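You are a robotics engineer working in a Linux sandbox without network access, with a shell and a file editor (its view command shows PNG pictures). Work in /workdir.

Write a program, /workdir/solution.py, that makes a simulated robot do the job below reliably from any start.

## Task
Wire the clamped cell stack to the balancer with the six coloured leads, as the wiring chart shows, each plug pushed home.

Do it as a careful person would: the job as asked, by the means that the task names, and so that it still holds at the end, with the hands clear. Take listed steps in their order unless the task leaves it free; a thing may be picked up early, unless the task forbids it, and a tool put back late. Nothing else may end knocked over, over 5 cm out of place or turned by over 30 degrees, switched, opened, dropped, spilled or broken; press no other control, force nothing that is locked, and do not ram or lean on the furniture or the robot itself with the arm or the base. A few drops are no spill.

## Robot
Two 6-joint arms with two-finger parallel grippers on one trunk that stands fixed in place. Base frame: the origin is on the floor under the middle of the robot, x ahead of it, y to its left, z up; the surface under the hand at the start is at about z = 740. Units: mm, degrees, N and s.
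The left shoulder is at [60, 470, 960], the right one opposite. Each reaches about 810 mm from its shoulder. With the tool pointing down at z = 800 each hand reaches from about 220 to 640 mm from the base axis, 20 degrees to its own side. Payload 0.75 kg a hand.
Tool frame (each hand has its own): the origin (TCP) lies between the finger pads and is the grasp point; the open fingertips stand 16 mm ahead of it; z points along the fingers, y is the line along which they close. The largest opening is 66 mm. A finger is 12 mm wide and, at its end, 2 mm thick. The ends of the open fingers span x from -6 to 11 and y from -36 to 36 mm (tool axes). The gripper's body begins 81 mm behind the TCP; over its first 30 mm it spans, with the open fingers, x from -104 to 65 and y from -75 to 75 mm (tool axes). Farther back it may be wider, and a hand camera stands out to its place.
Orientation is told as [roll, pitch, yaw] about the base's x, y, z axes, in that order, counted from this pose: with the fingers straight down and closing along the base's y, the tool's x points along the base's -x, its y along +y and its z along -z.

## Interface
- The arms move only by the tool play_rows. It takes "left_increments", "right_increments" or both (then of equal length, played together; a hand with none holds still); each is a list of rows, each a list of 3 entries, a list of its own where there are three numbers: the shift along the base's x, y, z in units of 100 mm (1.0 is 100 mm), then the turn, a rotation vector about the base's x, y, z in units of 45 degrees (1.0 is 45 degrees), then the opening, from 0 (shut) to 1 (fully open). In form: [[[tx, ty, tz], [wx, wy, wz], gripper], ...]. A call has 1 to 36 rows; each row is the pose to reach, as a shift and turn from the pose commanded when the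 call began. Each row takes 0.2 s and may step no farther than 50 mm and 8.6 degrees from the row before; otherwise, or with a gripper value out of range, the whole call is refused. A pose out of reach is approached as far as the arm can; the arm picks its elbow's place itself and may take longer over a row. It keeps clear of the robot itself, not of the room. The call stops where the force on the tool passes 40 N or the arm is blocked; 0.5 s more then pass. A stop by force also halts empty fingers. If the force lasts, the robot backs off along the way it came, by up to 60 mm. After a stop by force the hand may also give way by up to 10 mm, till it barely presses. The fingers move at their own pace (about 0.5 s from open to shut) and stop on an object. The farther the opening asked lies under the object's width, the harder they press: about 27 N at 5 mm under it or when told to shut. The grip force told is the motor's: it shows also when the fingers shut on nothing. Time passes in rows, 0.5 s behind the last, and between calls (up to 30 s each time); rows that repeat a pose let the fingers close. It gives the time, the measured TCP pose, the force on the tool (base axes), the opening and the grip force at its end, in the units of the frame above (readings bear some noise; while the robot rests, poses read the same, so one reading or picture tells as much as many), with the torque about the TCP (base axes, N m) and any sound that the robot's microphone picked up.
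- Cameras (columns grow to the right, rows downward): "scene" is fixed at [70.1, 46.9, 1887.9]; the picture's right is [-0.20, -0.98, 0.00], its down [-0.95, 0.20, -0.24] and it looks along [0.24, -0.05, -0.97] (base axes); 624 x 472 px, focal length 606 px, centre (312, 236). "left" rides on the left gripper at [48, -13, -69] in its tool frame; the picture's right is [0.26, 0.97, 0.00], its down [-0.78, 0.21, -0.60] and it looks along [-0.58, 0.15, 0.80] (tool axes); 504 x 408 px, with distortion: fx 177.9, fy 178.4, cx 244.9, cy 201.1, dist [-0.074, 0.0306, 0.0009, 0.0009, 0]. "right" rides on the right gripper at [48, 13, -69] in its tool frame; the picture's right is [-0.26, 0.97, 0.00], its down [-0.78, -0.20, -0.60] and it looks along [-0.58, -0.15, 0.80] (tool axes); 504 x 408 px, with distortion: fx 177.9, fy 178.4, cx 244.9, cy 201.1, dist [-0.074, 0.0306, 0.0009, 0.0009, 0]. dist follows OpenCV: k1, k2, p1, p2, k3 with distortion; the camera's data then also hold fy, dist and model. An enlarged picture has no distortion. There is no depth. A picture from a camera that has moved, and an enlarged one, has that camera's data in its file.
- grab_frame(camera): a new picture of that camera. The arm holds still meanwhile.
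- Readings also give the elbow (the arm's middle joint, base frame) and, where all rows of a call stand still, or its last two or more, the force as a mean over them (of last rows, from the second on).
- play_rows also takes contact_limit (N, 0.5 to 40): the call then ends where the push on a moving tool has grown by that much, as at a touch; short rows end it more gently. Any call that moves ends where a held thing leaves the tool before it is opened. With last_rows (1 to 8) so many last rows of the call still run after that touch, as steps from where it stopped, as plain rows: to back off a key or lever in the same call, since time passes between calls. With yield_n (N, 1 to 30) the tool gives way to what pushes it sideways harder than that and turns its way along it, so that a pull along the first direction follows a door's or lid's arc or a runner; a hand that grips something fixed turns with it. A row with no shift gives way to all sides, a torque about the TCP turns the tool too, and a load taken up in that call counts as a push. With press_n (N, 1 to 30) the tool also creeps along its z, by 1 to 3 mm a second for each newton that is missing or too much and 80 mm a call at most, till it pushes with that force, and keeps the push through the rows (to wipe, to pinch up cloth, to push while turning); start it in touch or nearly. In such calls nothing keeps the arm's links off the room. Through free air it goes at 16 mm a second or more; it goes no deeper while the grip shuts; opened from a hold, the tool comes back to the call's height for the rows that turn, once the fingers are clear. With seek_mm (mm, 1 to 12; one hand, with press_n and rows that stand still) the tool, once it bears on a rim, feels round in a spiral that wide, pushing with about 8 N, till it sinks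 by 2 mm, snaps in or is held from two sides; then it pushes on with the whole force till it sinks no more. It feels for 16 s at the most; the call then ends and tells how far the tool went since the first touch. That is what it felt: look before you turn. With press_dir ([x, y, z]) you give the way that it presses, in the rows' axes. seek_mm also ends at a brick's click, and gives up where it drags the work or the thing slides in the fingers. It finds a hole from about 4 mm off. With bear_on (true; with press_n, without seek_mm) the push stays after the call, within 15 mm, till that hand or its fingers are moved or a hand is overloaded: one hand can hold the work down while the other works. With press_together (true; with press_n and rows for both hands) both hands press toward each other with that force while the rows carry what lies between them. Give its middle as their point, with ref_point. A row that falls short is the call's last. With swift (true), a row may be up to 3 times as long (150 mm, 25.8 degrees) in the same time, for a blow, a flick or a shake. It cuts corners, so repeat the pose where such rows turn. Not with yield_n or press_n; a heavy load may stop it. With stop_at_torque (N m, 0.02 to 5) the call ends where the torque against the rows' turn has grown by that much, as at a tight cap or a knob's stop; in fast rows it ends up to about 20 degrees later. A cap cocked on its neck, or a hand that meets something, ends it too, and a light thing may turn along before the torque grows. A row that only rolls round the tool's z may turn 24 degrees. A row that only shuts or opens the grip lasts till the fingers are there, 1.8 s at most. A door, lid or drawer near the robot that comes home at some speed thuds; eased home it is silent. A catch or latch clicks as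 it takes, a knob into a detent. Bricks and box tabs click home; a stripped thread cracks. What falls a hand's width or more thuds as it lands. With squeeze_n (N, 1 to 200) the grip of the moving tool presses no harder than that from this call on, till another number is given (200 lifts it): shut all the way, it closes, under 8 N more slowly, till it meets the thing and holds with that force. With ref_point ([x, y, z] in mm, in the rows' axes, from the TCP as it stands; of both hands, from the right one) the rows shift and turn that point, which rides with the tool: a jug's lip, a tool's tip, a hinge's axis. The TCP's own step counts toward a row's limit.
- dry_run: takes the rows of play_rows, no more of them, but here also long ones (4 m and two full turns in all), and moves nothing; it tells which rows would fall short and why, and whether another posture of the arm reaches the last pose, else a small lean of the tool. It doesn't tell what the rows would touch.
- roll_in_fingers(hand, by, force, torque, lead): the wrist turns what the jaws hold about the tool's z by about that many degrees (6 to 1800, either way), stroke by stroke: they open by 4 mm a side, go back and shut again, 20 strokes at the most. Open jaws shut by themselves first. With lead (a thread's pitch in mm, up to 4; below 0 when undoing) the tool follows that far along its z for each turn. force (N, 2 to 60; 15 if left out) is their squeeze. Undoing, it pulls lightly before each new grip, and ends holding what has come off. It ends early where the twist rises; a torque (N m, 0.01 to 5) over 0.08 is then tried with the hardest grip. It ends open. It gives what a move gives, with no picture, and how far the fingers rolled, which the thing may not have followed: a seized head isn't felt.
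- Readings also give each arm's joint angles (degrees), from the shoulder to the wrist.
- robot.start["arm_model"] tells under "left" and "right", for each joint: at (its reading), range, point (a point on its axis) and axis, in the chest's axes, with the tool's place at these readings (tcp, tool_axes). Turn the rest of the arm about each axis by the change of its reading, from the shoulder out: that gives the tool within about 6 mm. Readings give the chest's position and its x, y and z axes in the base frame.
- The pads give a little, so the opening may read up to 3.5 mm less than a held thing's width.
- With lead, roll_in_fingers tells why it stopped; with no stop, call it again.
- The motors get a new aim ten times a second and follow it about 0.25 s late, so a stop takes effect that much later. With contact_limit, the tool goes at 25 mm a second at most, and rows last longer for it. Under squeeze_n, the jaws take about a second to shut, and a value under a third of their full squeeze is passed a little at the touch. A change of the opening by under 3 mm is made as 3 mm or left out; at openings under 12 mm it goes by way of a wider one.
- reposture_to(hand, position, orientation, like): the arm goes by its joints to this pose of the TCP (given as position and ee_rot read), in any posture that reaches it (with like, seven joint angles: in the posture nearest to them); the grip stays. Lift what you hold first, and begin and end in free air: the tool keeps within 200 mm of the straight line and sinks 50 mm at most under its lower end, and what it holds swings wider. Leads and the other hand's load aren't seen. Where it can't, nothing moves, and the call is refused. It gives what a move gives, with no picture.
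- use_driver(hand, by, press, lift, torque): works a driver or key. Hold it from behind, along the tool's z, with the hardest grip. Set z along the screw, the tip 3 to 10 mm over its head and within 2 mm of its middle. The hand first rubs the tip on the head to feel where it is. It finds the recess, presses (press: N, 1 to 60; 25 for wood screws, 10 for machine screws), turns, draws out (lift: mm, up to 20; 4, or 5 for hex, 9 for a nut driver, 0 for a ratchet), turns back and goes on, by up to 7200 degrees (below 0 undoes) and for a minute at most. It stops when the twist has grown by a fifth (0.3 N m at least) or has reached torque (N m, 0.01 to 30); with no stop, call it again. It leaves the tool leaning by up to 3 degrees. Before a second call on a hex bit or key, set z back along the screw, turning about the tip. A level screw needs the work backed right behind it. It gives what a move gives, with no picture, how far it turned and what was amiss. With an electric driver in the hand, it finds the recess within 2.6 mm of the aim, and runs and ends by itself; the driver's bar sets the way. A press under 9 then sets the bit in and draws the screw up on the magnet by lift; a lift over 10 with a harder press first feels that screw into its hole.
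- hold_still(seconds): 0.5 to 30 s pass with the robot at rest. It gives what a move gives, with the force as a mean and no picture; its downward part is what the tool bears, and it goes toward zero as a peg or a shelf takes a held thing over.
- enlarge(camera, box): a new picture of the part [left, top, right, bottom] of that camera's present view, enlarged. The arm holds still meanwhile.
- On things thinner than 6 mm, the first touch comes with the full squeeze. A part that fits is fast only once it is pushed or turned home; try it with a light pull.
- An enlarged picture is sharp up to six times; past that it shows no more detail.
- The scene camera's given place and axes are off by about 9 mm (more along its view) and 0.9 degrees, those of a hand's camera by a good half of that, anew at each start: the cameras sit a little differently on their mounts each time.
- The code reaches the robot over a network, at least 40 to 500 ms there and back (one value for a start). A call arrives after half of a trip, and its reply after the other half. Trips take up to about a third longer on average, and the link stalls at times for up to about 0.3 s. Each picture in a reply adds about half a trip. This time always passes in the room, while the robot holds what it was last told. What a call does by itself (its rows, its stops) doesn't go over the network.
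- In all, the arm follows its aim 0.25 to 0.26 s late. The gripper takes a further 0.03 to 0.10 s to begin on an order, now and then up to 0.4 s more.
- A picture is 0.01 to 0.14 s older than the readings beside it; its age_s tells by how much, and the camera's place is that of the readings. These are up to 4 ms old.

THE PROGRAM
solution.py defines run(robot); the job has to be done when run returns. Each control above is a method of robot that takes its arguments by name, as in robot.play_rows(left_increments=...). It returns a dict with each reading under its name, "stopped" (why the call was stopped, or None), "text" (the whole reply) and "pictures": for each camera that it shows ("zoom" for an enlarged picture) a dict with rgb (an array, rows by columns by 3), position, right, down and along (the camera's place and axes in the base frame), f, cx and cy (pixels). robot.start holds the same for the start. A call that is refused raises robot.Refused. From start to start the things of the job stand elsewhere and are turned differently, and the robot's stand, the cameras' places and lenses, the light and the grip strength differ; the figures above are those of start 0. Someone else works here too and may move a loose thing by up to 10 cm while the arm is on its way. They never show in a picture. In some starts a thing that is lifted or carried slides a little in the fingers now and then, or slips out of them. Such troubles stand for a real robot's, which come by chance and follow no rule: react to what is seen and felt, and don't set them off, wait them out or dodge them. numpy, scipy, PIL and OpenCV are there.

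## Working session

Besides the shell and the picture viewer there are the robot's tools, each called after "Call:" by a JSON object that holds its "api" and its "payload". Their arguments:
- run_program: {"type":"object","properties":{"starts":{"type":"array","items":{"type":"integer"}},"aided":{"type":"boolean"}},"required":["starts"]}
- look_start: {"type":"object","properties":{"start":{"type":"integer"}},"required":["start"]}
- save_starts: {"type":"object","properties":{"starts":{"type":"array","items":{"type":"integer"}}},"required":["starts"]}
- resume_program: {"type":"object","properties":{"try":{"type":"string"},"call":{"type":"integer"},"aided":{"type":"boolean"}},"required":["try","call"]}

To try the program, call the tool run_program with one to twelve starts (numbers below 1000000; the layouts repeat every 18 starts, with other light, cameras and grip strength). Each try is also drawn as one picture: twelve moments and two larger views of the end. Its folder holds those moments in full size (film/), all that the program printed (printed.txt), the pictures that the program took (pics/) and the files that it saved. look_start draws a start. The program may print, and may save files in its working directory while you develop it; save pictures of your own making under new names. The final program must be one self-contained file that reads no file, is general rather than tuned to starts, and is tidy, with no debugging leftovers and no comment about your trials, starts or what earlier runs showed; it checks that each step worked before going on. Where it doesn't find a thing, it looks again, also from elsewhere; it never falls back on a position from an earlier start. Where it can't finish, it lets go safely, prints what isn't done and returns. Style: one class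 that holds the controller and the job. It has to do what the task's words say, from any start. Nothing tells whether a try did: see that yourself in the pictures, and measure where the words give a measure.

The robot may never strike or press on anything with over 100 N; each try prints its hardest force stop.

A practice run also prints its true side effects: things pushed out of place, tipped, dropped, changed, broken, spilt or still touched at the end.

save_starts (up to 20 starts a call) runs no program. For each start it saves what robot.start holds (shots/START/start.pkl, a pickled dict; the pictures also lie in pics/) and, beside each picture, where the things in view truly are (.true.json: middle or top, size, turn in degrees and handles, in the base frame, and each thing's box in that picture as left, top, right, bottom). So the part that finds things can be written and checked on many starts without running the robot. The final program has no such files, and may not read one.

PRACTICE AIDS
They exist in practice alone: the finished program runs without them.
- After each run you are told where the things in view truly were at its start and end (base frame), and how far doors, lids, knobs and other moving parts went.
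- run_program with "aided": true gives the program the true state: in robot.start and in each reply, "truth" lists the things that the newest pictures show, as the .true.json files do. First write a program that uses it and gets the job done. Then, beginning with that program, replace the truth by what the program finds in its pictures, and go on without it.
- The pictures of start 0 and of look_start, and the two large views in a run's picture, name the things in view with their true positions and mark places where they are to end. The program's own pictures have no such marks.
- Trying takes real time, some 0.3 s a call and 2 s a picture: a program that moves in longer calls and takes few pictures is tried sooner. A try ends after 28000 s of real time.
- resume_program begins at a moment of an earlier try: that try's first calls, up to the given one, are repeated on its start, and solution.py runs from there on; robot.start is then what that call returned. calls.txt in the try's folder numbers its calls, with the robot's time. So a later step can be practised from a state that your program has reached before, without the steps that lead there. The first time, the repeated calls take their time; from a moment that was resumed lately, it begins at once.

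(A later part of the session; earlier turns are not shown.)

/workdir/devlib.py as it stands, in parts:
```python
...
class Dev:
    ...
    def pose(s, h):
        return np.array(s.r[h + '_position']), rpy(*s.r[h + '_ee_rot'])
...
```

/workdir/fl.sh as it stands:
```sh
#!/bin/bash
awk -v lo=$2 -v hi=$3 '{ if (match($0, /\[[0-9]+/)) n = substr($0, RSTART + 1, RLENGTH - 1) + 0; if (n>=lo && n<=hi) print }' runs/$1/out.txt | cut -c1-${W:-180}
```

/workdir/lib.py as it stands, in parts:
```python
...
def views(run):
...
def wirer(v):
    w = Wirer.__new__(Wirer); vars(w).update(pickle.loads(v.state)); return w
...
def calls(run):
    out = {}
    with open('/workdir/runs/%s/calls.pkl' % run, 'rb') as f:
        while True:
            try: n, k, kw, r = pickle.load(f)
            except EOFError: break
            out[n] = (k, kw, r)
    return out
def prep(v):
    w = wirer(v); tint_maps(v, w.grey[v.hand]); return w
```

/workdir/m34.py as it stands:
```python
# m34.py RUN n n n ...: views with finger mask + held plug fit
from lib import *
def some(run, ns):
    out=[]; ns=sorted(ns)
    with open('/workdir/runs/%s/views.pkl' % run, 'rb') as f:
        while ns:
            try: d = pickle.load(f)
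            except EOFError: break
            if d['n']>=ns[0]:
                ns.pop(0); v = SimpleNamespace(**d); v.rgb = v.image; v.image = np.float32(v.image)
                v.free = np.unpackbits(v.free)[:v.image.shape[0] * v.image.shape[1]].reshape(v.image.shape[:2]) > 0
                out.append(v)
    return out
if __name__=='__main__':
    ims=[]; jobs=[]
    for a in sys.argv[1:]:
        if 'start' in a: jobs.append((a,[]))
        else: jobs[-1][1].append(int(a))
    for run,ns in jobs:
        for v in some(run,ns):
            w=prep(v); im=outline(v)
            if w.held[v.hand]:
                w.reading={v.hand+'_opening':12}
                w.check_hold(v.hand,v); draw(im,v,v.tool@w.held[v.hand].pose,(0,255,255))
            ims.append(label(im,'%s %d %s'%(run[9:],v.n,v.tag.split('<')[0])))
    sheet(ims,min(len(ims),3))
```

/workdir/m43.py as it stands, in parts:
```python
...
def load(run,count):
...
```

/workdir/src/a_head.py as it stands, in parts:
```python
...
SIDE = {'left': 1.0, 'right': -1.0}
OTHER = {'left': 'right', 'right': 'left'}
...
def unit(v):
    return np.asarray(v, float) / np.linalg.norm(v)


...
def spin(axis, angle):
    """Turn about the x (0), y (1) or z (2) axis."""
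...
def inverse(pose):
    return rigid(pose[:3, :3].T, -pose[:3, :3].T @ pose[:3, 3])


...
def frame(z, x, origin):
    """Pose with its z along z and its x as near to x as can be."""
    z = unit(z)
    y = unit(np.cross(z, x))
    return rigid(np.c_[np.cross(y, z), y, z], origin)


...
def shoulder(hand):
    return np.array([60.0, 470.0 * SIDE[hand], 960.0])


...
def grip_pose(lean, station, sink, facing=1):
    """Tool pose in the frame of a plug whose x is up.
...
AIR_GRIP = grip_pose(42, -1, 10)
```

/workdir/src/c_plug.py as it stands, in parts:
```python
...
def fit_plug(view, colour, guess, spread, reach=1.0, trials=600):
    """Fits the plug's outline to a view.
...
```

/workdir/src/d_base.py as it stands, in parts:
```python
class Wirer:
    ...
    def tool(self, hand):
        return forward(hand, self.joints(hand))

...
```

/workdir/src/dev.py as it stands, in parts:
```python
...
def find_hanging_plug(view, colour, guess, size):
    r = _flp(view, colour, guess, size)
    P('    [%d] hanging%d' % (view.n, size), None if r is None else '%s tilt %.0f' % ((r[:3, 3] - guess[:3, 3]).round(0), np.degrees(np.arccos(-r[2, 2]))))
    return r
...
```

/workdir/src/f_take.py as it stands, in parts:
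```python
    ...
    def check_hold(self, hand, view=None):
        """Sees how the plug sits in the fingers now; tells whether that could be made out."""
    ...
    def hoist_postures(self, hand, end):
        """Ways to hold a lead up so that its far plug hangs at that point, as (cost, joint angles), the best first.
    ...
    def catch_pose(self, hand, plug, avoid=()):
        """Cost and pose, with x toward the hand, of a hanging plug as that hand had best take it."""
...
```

```bash
cd /workdir; cat > m53.py <<'E'
from m34 import *
import time
for st in (113,114,116,117,120,122):
    run='040_start%d'%st
    v=some(run,[110])[0]; w=wirer(v); C=calls(run); w.reading=[C[k][2] for k in range(v.n,0,-1) if 'left_opening' in C[k][2]][0]
    print(st,w.panel['stack'][:3,3].round(0))
    for holder in SIDE:
      for name,g in (('air',AIR_GRIP),('l0',grip_pose(0,-3,4.5))):
        w.held[holder]=SimpleNamespace(colour='red',pose=inverse(g)); h=OTHER[holder]; out=[]
        for dx,side,height in itertools.product((95,130),range(-100,151,50),(220,250,280)):
            end=np.array([w.panel['stack'][0,3]-dx,side*SIDE[holder],w.table+height])
            t=time.time(); p=w.hoist_postures(holder,end); t=time.time()-t
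            if p:
                c=w.catch_pose(h,frame(-Z,X,end))[0]; c2=w.catch_pose(h,frame(-Z+0.8*unit((shoulder(h)-end)*[1,1,0]),X,end))[0]
                out.append((p[0][0]+c-height/30,dx,side,height,p[0][0],c2))
        out.sort()
        f=lambda o:'%.1f(dx%d s%d h%d hold%.1f)'%o[:5]
        print('  ',holder,name,'best',f(out[0]),out[0][5]<np.inf,'| ok95',[f(o) for o in out if o[5]<np.inf and o[1]==95][:1],'| ok',[f(o) for o in out if o[5]<np.inf][:1],'%.2f'%t)
E
python3 m53.py
```

```text
113 [385.  33. 862.]
   left air best 3.6(dx95 s150 h280 hold4.1) False | ok95 ['7.8(dx95 s50 h220 hold5.5)'] | ok ['7.8(dx95 s50 h220 hold5.5)'] 0.07
   left l0 best 2.3(dx130 s150 h280 hold3.0) False | ok95 ['4.3(dx95 s0 h280 hold4.6)'] | ok ['4.3(dx95 s0 h280 hold4.6)'] 0.09
   right air best -3.1(dx95 s50 h280 hold2.7) False | ok95 ['-2.2(dx95 s0 h250 hold3.1)'] | ok ['-2.2(dx95 s0 h250 hold3.1)'] 0.08
   right l0 best -3.8(dx95 s0 h280 hold2.5) True | ok95 ['-3.8(dx95 s0 h280 hold2.5)'] | ok ['-3.8(dx95 s0 h280 hold2.5)'] 0.07
114 [487.  -8. 863.]
   left air best 0.4(dx130 s50 h250 hold5.0) False | ok95 [] | ok ['2.6(dx130 s0 h220 hold6.2)'] 0.06
   left l0 best -0.9(dx130 s50 h250 hold3.7) False | ok95 ['0.3(dx95 s-50 h250 hold5.5)'] | ok ['0.2(dx130 s-50 h250 hold5.2)'] 0.06
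   right air best -0.9(dx130 s150 h280 hold3.7) False | ok95 [] | ok ['3.3(dx130 s0 h220 hold5.5)'] 0.07
   right l0 best -0.9(dx130 s150 h280 hold3.6) False | ok95 ['2.2(dx95 s-50 h250 hold5.4)'] | ok ['1.7(dx130 s0 h220 hold3.9)'] 0.07
116 [435.  38. 862.]
   left air best 1.6(dx95 s100 h280 hold5.9) False | ok95 ['5.4(dx95 s0 h220 hold7.5)'] | ok ['5.4(dx95 s0 h220 hold7.5)'] 0.06
   left l0 best -0.9(dx130 s100 h280 hold3.5) False | ok95 ['0.9(dx95 s0 h250 hold4.1)'] | ok ['0.6(dx130 s0 h280 hold4.8)'] 0.08
   right air best -1.9(dx95 s100 h280 hold4.7) False | ok95 ['2.2(dx95 s0 h220 hold6.2)'] | ok ['2.2(dx95 s0 h220 hold6.2)'] 0.08
   right l0 best -2.8(dx130 s100 h280 hold3.6) False | ok95 ['-0.7(dx95 s0 h250 hold4.5)'] | ok ['-1.7(dx130 s0 h280 hold4.7)'] 0.06
117 [437.  35. 862.]
   left air best -0.4(dx130 s100 h280 hold4.1) False | ok95 ['3.2(dx95 s0 h220 hold5.3)'] | ok ['3.2(dx95 s0 h220 hold5.3)'] 0.06
   left l0 best -0.9(dx130 s100 h280 hold3.5) False | ok95 ['0.4(dx95 s0 h250 hold3.7)'] | ok ['-0.0(dx130 s0 h280 hold4.2)'] 0.06
   right air best -0.0(dx130 s100 h280 hold4.7) False | ok95 ['3.0(dx95 s0 h220 hold6.3)'] | ok ['3.0(dx95 s0 h220 hold6.3)'] 0.07
   right l0 best -1.2(dx130 s100 h280 hold3.6) False | ok95 ['0.2(dx95 s0 h250 hold4.5)'] | ok ['-0.7(dx130 s0 h280 hold4.7)'] 0.06
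120 [439.  85. 862.]
   left air best -0.5(dx130 s150 h280 hold4.7) False | ok95 ['3.8(dx95 s0 h220 hold6.4)'] | ok ['3.8(dx95 s0 h220 hold6.4)'] 0.08
   left l0 best -1.9(dx130 s150 h280 hold3.4) False | ok95 ['0.3(dx95 s0 h250 hold4.2)'] | ok ['-0.1(dx130 s0 h280 hold4.6)'] 0.07
   right air best 1.4(dx95 s50 h250 hold5.5) False | ok95 ['3.2(dx95 s0 h220 hold6.7)'] | ok ['3.2(dx95 s0 h220 hold6.7)'] 0.07
   right l0 best -1.1(dx130 s0 h280 hold4.2) True | ok95 ['-0.6(dx95 s0 h250 hold4.0)'] | ok ['-1.1(dx130 s0 h280 hold4.2)'] 0.06
122 [444. -19. 861.]
   left air best -0.5(dx130 s100 h280 hold3.8) False | ok95 ['2.6(dx95 s0 h220 hold5.2)'] | ok ['2.6(dx95 s0 h220 hold5.2)'] 0.06
   left l0 best -1.1(dx130 s50 h280 hold3.5) False | ok95 ['0.0(dx95 s0 h250 hold3.7)'] | ok ['-0.6(dx130 s0 h280 hold4.1)'] 0.06
   right air best -0.1(dx130 s100 h280 hold4.6) False | ok95 ['3.2(dx95 s0 h220 hold6.2)'] | ok ['3.2(dx95 s0 h220 hold6.2)'] 0.07
   right l0 best -1.0(dx130 s100 h280 hold3.7) False | ok95 ['0.2(dx95 s0 h250 hold4.4)'] | ok ['-0.6(dx130 s0 h280 hold4.6)'] 0.06
```

```bash
cd /workdir; nproc; cat > m54.py <<'E'
# collect hanging views followed by a grasp
from m34 import *
import re as _re
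out=[]
for d in sorted(glob.glob('runs/040_*')):
    run=d[5:]; L=open(d+'/out.txt').read().split('\n'); V={v.n:v for v in views(run)}; C=calls(run); ns=sorted(V)
    for i,l in enumerate(L):
        m=_re.match(r"\[(\d+)-(\d+)\] close_on\['(\w+)'\] -> (\w+)",l)
        if m and any('hanging50' in k for k in L[max(i-3,0):i]):
            a,b,h=int(m[1]),int(m[2]),m[3]; v=V[a]; w=wirer(v)
            op=min(C[k][2].get(h+'_opening',99) for k in range(a+1,b+1)); true=None
            if m[4]=='True':
                u=V[[n for n in ns if n>b][0]]; wu=prep(u); wu.reading={h+'_opening':12}
                if wu.check_hold(h,u): true=u.tool@wu.held[h].pose
            prev=V[[n for n in ns if n<a][-1]]
            out.append((run,v,w.held[OTHER[h]].colour,op,true,prev))
pickle.dump(out,open('tmp/hang.pkl','wb')); print(len(out))
E
python3 m54.py
```

```text
2
134
```

```bash
cd /workdir; cat > m55.py <<'E'
from m34 import *
from multiprocessing import Pool
D=pickle.load(open('tmp/hang.pkl','rb'))
def job(i):
    run,v,colour,op,true,prev=D[i]; w=prep(v)
    p=find_hanging_plug(v,colour,frame(-Z,X,v.target),50)
    if p is None: return None
    eye=v.camera[:3,3]; res=[]
    p0=frame(p[:3,2],eye-p[:3,3],p[:3,3]); r0=np.degrees(np.arctan2(p[:3,0]@p0[:3,1],p[:3,0]@p0[:3,0]))
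    sp=np.array([4,12,15,9,1.5,2.5])*2
    f=fit_plug(v,colour,p,sp,0.05,50); res.append((r0,f))
    for roll in (-30,0,30,45):
        f=fit_plug(v,colour,p0@spin(2,roll),(4,12,6,15,1.5,3),0.6)
        q=frame(f.pose[:3,2],eye-f.pose[:3,3],f.pose[:3,3]); res.append((np.degrees(np.arctan2(f.pose[:3,0]@q[:3,1],f.pose[:3,0]@q[:3,0])),f))
    return p,p0,res
if __name__=='__main__':
    R=Pool(2).map(job,range(len(D))); pickle.dump(R,open('tmp/hang_r.pkl','wb'))
    for (run,v,colour,op,true,prev),r in zip(D,R):
        if r is None: continue
        p,p0,res=r
        e=lambda f: (true[:3,3]-f.pose[:3,3])@p0[:3,0] if true is not None else np.nan
        if op>13 or op<5 or abs(e(res[0][1]))>4 or '-a' in sys.argv:
            print(run[9:],v.n,colour[:3],'op%.0f'%op,' | '.join('r%3.0f e%3.0f m%.2f b%.2f'%(ro,e(f),f.match,f.body) for ro,f in res))
E
time python3 m55.py
```

```text
113 111 red op12 r -7 e-13 m0.76 b1.00 | r -7 e-13 m0.77 b1.00 | r -7 e-13 m0.76 b1.00 | r  7 e-12 m0.53 b1.00 | r  8 e-12 m0.54 b1.00
113 126 red op12 r -7 e -8 m0.70 b1.00 | r -7 e -8 m0.70 b1.00 | r -3 e-11 m0.63 b1.00 | r  7 e -8 m0.59 b0.97 | r 83 e -8 m0.71 b1.00
113 319 bla op12 r -1 e -6 m0.81 b1.00 | r -1 e -6 m0.81 b1.00 | r -1 e -6 m0.81 b1.00 | r  5 e -5 m0.68 b1.00 | r 87 e -6 m0.79 b1.00
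113 350 bla op17 r-35 enan m0.82 b0.98 | r-35 enan m0.82 b0.98 | r-34 enan m0.80 b0.99 | r 54 enan m0.81 b0.99 | r 54 enan m0.82 b0.98
113 364 bla op17 r-32 enan m0.83 b0.96 | r-33 enan m0.83 b0.96 | r -3 enan m0.72 b0.76 | r 56 enan m0.82 b0.96 | r 57 enan m0.83 b0.96
113 377 bla op12 r 28 e  4 m0.73 b1.00 | r-33 e  6 m0.67 b0.98 | r -3 e-14 m0.68 b0.80 | r 28 e  4 m0.73 b1.00 | r 28 e  4 m0.73 b1.00
113 475 gre op12 r169 e -6 m0.79 b1.00 | r-11 e -6 m0.78 b1.00 | r-11 e -6 m0.78 b1.00 | r 17 e -2 m0.69 b0.96 | r 79 e -6 m0.79 b1.00
113 717 yel op12 r  5 e-10 m0.71 b1.00 | r  5 e-11 m0.71 b0.99 | r  5 e-10 m0.70 b1.00 | r  5 e-10 m0.70 b1.00 | r  5 e-10 m0.70 b1.00
113 733 yel op12 r  7 e -6 m0.70 b0.98 | r -7 e -5 m0.56 b0.96 | r  6 e -6 m0.70 b0.98 | r  7 e -6 m0.70 b0.98 | r  7 e -6 m0.70 b0.98
114 648 whi op12 r  1 e-10 m0.67 b0.90 | r-15 e  0 m0.67 b0.95 | r  2 e -8 m0.62 b0.98 | r 14 e -0 m0.79 b1.00 | r 14 e -0 m0.79 b1.00
115 97 red op0 r -0 enan m0.77 b1.00 | r -5 enan m0.58 b1.00 | r -0 enan m0.77 b1.00 | r  0 enan m0.77 b1.00 | r  1 enan m0.77 b1.00
115 524 whi op12 r180 e -5 m0.65 b0.87 | r -4 e -3 m0.62 b0.83 | r -0 e -4 m0.74 b0.87 | r  9 e -0 m0.71 b0.81 | r  9 e -0 m0.71 b0.80
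115 554 whi op16 r-54 enan m0.78 b1.00 | r-53 enan m0.79 b1.00 | r  3 enan m0.56 b0.84 | r 36 enan m0.78 b1.00 | r 37 enan m0.79 b1.00
116 281 blu op12 r 16 e  4 m0.77 b0.99 | r-17 e  5 m0.71 b0.85 | r 16 e  4 m0.77 b0.99 | r 16 e  4 m0.77 b0.98 | r 17 e  5 m0.77 b0.98
116 342 blu op17 r-43 enan m0.77 b1.00 | r-42 enan m0.77 b1.00 | r-41 enan m0.76 b1.00 | r 45 enan m0.76 b1.00 | r 47 enan m0.77 b1.00
116 353 blu op16 r-28 enan m0.71 b1.00 | r-28 enan m0.71 b1.00 | r-26 enan m0.71 b1.00 | r 60 enan m0.71 b1.00 | r 61 enan m0.71 b1.00
116 633 gre op12 r -1 e -4 m0.85 b1.00 | r -4 e -4 m0.76 b1.00 | r -1 e -4 m0.85 b1.00 | r  6 e -2 m0.63 b0.98 | r 87 e -4 m0.82 b1.00
116 737 whi op12 r-75 e -5 m0.73 b0.95 | r-18 e -6 m0.76 b0.96 | r -2 e-13 m0.57 b0.84 | r 16 e -4 m0.71 b0.93 | r 72 e -6 m0.76 b0.96
118 305 bla op16 r 24 enan m0.81 b1.00 | r-32 enan m0.63 b0.97 | r 24 enan m0.82 b1.00 | r 25 enan m0.81 b1.00 | r 25 enan m0.81 b1.00
118 530 whi op12 r-169 e  5 m0.69 b0.81 | r -9 e  1 m0.72 b0.88 | r -1 e -2 m0.65 b0.88 | r 12 e  5 m0.69 b0.80 | r 81 e  1 m0.71 b0.87
119 99 red op12 r 11 e -5 m0.75 b1.00 | r-12 e -4 m0.61 b1.00 | r 11 e -5 m0.75 b1.00 | r 11 e -4 m0.75 b1.00 | r 78 e -3 m0.61 b1.00
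119 687 yel op17 r-29 enan m0.76 b1.00 | r-29 enan m0.76 b1.00 | r -3 enan m0.71 b0.78 | r 30 enan m0.72 b0.95 | r 61 enan m0.76 b1.00
119 698 yel op12 r 29 e  7 m0.83 b0.88 | r-35 e  8 m0.72 b0.79 | r 28 e  7 m0.82 b0.88 | r 29 e  7 m0.82 b0.88 | r 29 e  7 m0.82 b0.88
119 778 yel op16 r-31 enan m0.78 b1.00 | r-31 enan m0.78 b1.00 | r-29 enan m0.77 b1.00 | r 37 enan m0.69 b0.97 | r 59 enan m0.77 b1.00
119 790 yel op12 r-33 e -6 m0.85 b1.00 | r-33 e -6 m0.85 b1.00 | r -0 e-26 m0.62 b0.78 | r 53 e -6 m0.83 b1.00 | r 57 e -6 m0.85 b1.00
119 802 yel op17 r148 enan m0.88 b1.00 | r-32 enan m0.88 b1.00 | r -1 enan m0.66 b0.73 | r 57 enan m0.87 b1.00 | r 58 enan m0.88 b1.00
119 814 yel op12 r 30 e  7 m0.87 b1.00 | r-37 e  9 m0.78 b0.97 | r  1 e-13 m0.68 b0.71 | r 30 e  7 m0.87 b1.00 | r 30 e  7 m0.87 b1.00
119 867 yel op17 r 46 enan m0.82 b1.00 | r-42 enan m0.82 b1.00 | r-39 enan m0.80 b1.00 | r 46 enan m0.81 b1.00 | r 48 enan m0.82 b1.00
119 878 yel op12 r148 e -6 m0.82 b1.00 | r-32 e -6 m0.82 b1.00 | r -2 e-25 m0.67 b0.78 | r 54 e -5 m0.78 b1.00 | r 58 e -6 m0.82 b1.00
119 891 yel op17 r-31 enan m0.86 b1.00 | r-32 enan m0.86 b1.00 | r-29 enan m0.87 b0.98 | r 58 enan m0.86 b1.00 | r 58 enan m0.87 b1.00
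119 903 yel op12 r 31 e  6 m0.84 b1.00 | r-45 e  8 m0.79 b1.00 | r 30 e  6 m0.84 b1.00 | r 31 e  6 m0.84 b1.00 | r 32 e  6 m0.84 b1.00
120 180 blu op0 r  7 enan m0.76 b0.99 | r-13 enan m0.56 b0.95 | r  7 enan m0.76 b0.99 | r  7 enan m0.76 b0.99 | r 80 enan m0.52 b0.96
120 192 blu op12 r 33 e -5 m0.78 b1.00 | r-56 e -5 m0.78 b1.00 | r 32 e -5 m0.78 b1.00 | r 33 e -5 m0.78 b1.00 | r 34 e -5 m0.78 b1.00
120 204 blu op12 r 32 e-14 m0.78 b1.00 | r-57 e-14 m0.79 b1.00 | r 31 e-14 m0.78 b1.00 | r 32 e-14 m0.78 b1.00 | r 33 e-14 m0.79 b1.00
120 215 blu op12 r 35 e-12 m0.80 b1.00 | r-55 e-12 m0.80 b1.00 | r 34 e-12 m0.80 b1.00 | r 35 e-12 m0.80 b1.00 | r 35 e-12 m0.80 b1.00
120 343 bla op12 r-15 e-14 m0.78 b1.00 | r-15 e-14 m0.78 b1.00 | r-15 e-14 m0.78 b1.00 | r 19 e-11 m0.68 b0.90 | r 75 e-14 m0.77 b1.00
120 354 bla op12 r-15 e -7 m0.79 b1.00 | r-16 e -7 m0.79 b1.00 | r-16 e -7 m0.80 b1.00 | r 16 e -8 m0.61 b0.94 | r 23 e -4 m0.70 b0.92
120 440 bla op12 r  2 e-10 m0.77 b0.99 | r -5 e -9 m0.61 b0.98 | r  2 e-10 m0.77 b0.99 | r  5 e -9 m0.74 b1.00 | r  5 e -9 m0.74 b1.00
120 893 yel op12 r -6 e  6 m0.68 b1.00 | r -6 e  6 m0.68 b1.00 | r -6 e  6 m0.68 b1.00 | r  8 e  7 m0.55 b0.95 | r 84 e  6 m0.67 b1.00
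121 228 blu op17 r-149 enan m0.76 b1.00 | r-58 enan m0.76 b1.00 | r -2 enan m0.56 b0.80 | r 31 enan m0.76 b1.00 | r 32 enan m0.76 b1.00
122 97 red op12 r 13 e -6 m0.77 b0.98 | r-18 e -2 m0.63 b0.88 | r 13 e -6 m0.77 b0.98 | r 13 e -6 m0.77 b0.98 | r 13 e -6 m0.77 b0.98
122 425 gre op12 r-15 e -5 m0.84 b1.00 | r-15 e -5 m0.84 b1.00 | r-14 e -5 m0.83 b1.00 | r 21 e -2 m0.63 b0.96 | r 75 e -5 m0.83 b1.00
122 662 yel op17 r145 enan m0.82 b1.00 | r-35 enan m0.82 b1.00 | r-34 enan m0.81 b1.00 | r 54 enan m0.82 b1.00 | r 55 enan m0.82 b1.00
123 97 red op16 r-51 enan m0.84 b1.00 | r-49 enan m0.84 b1.00 | r  2 enan m0.54 b0.79 | r 38 enan m0.83 b1.00 | r 39 enan m0.84 b1.00
124 369 gre op16 r 24 enan m0.81 b1.00 | r-31 enan m0.66 b0.92 | r -1 enan m0.55 b0.79 | r 24 enan m0.81 b1.00 | r 24 enan m0.80 b1.00
124 412 gre op17 r-31 enan m0.72 b0.97 | r-31 enan m0.72 b0.97 | r-30 enan m0.71 b0.97 | r 59 enan m0.72 b0.98 | r 59 enan m0.71 b0.97
124 518 whi op16 r112 enan m0.71 b0.68 | r-20 enan m0.62 b0.54 | r 14 enan m0.59 b0.53 | r 22 enan m0.70 b0.67 | r 23 enan m0.69 b0.67
124 723 yel op12 r-170 e -4 m0.76 b0.73 | r-13 e -6 m0.73 b0.63 | r 11 e -4 m0.76 b0.73 | r 11 e -4 m0.76 b0.73 | r 75 e -4 m0.68 b0.65
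real	1m20.426s
user	2m34.899s
sys	0m2.268s
```

```bash
cd /workdir; ./fl.sh 040_start115 90 118; ./fl.sh 040_start120 174 226; ./fl.sh 040_start113 92 136; python3 m34.py 040_start115 97 106 040_start120 180 204 211 040_start113 111 118 717 724
```

```text
    [95] hanging110 [15. 19. -9.] tilt 4
    [97] hanging50 [-3.  0.  3.] tilt 5
[98-102] approach['left'] -> True err [-0.2  0.4 -1. ]
[97-105] close_on['left'] -> False op 45.2 miss [  8.9   2.  -43.3]
    [106] hanging50 [13.  1.  1.] tilt 3
    [108] hanging50 [ 6. -3. -0.] tilt 3
    [110] hanging50 [-11.   2.  -0.] tilt 4
[111-119] approach['left'] -> True err [-0.3 -1.  -1.5]
[110-120] close_on['left'] -> True op 11.9 miss [ 0.2 -0.   1.9]
    [178] hanging110 [ 22.  15. -10.] tilt 6
    [180] hanging50 [-3. -1.  3.] tilt 7
[181-185] approach['left'] -> True err [0.4 0.7 0.3]
[180-188] close_on['left'] -> False op 44.7 miss [ -0.7   2.  -50.6]
    [189] hanging50 [10. -6.  0.] tilt 4
    [192] hanging50 [-5.  5.  1.] tilt 5
[193-198] approach['left'] -> True err [-0.3 -1.3 -0.2]
[192-199] close_on['left'] -> True op 11.9 miss [-0.6 -0.2  1.4]
[199-200] check_hold['left'] -> True lean36.6 corner[-6.7 -0.2 -1.7] yaw-0.3 roll0.2 op11.9
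    [204] hanging50 [-5. -3.  0.] tilt 6
[205-209] approach['left'] -> True err [-0.1 -0.6  0.2]
[204-210] close_on['left'] -> True op 11.9 miss [-2.4 -0.2  0.8]
[210-211] check_hold['left'] -> True lean41.8 corner[-0.1  0.3  0.7] yaw0.5 roll2.2 op11.9
    [215] hanging50 [-3. -1.  1.] tilt 6
[216-221] approach['left'] -> True err [-0.2 -1.5 -0.2]
[215-222] close_on['left'] -> True op 11.9 miss [-2.1  0.6  1. ]
[222-223] check_hold['left'] -> True lean38.5 corner[-8.2 -0.2 -0.7] yaw1.3 roll-0.2 op11.9
[223-224] face_cable['left'] -> None 
    [94] hanging110 [23. 23. -4.] tilt 3
    [96] hanging50 [-6. -1.  2.] tilt 6
[97-103] approach['left'] -> True err [ 2.7  0.1 -0.9]
[96-104] close_on['left'] -> True op 11.8 miss [-0.6 -0.   2.9]
[104-105] check_hold['left'] -> True lean33.7 corner[-15.5   0.3  -0.4] yaw0.4 roll2.7 op11.8
    [109] hanging50 [2. 4. 2.] tilt 2
    [111] hanging50 [ 0.  0. -3.] tilt 2
[112-118] approach['left'] -> True err [ 2.5 -0.1 -2.4]
[111-119] close_on['left'] -> True op 11.8 miss [-1.8  0.4  3.8]
[119-120] check_hold['left'] -> True lean44.4 corner[ 2.3 -0.2  3.2] yaw1.6 roll1.3 op11.8
    [124] hanging50 [ 4. -1.  2.] tilt 2
    [126] hanging50 [-1.  0. -1.] tilt 2
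[127-131] approach['left'] -> True err [-0.1  0.4  0.7]
[126-132] close_on['left'] -> True op 11.8 miss [-1.8  0.2  0.2]
[132-133] check_hold['left'] -> True lean39.5 corner[-6.9 -0.1 -3.3] yaw-0.5 roll1.5 op11.8
[133-134] face_cable['left'] -> None 
```

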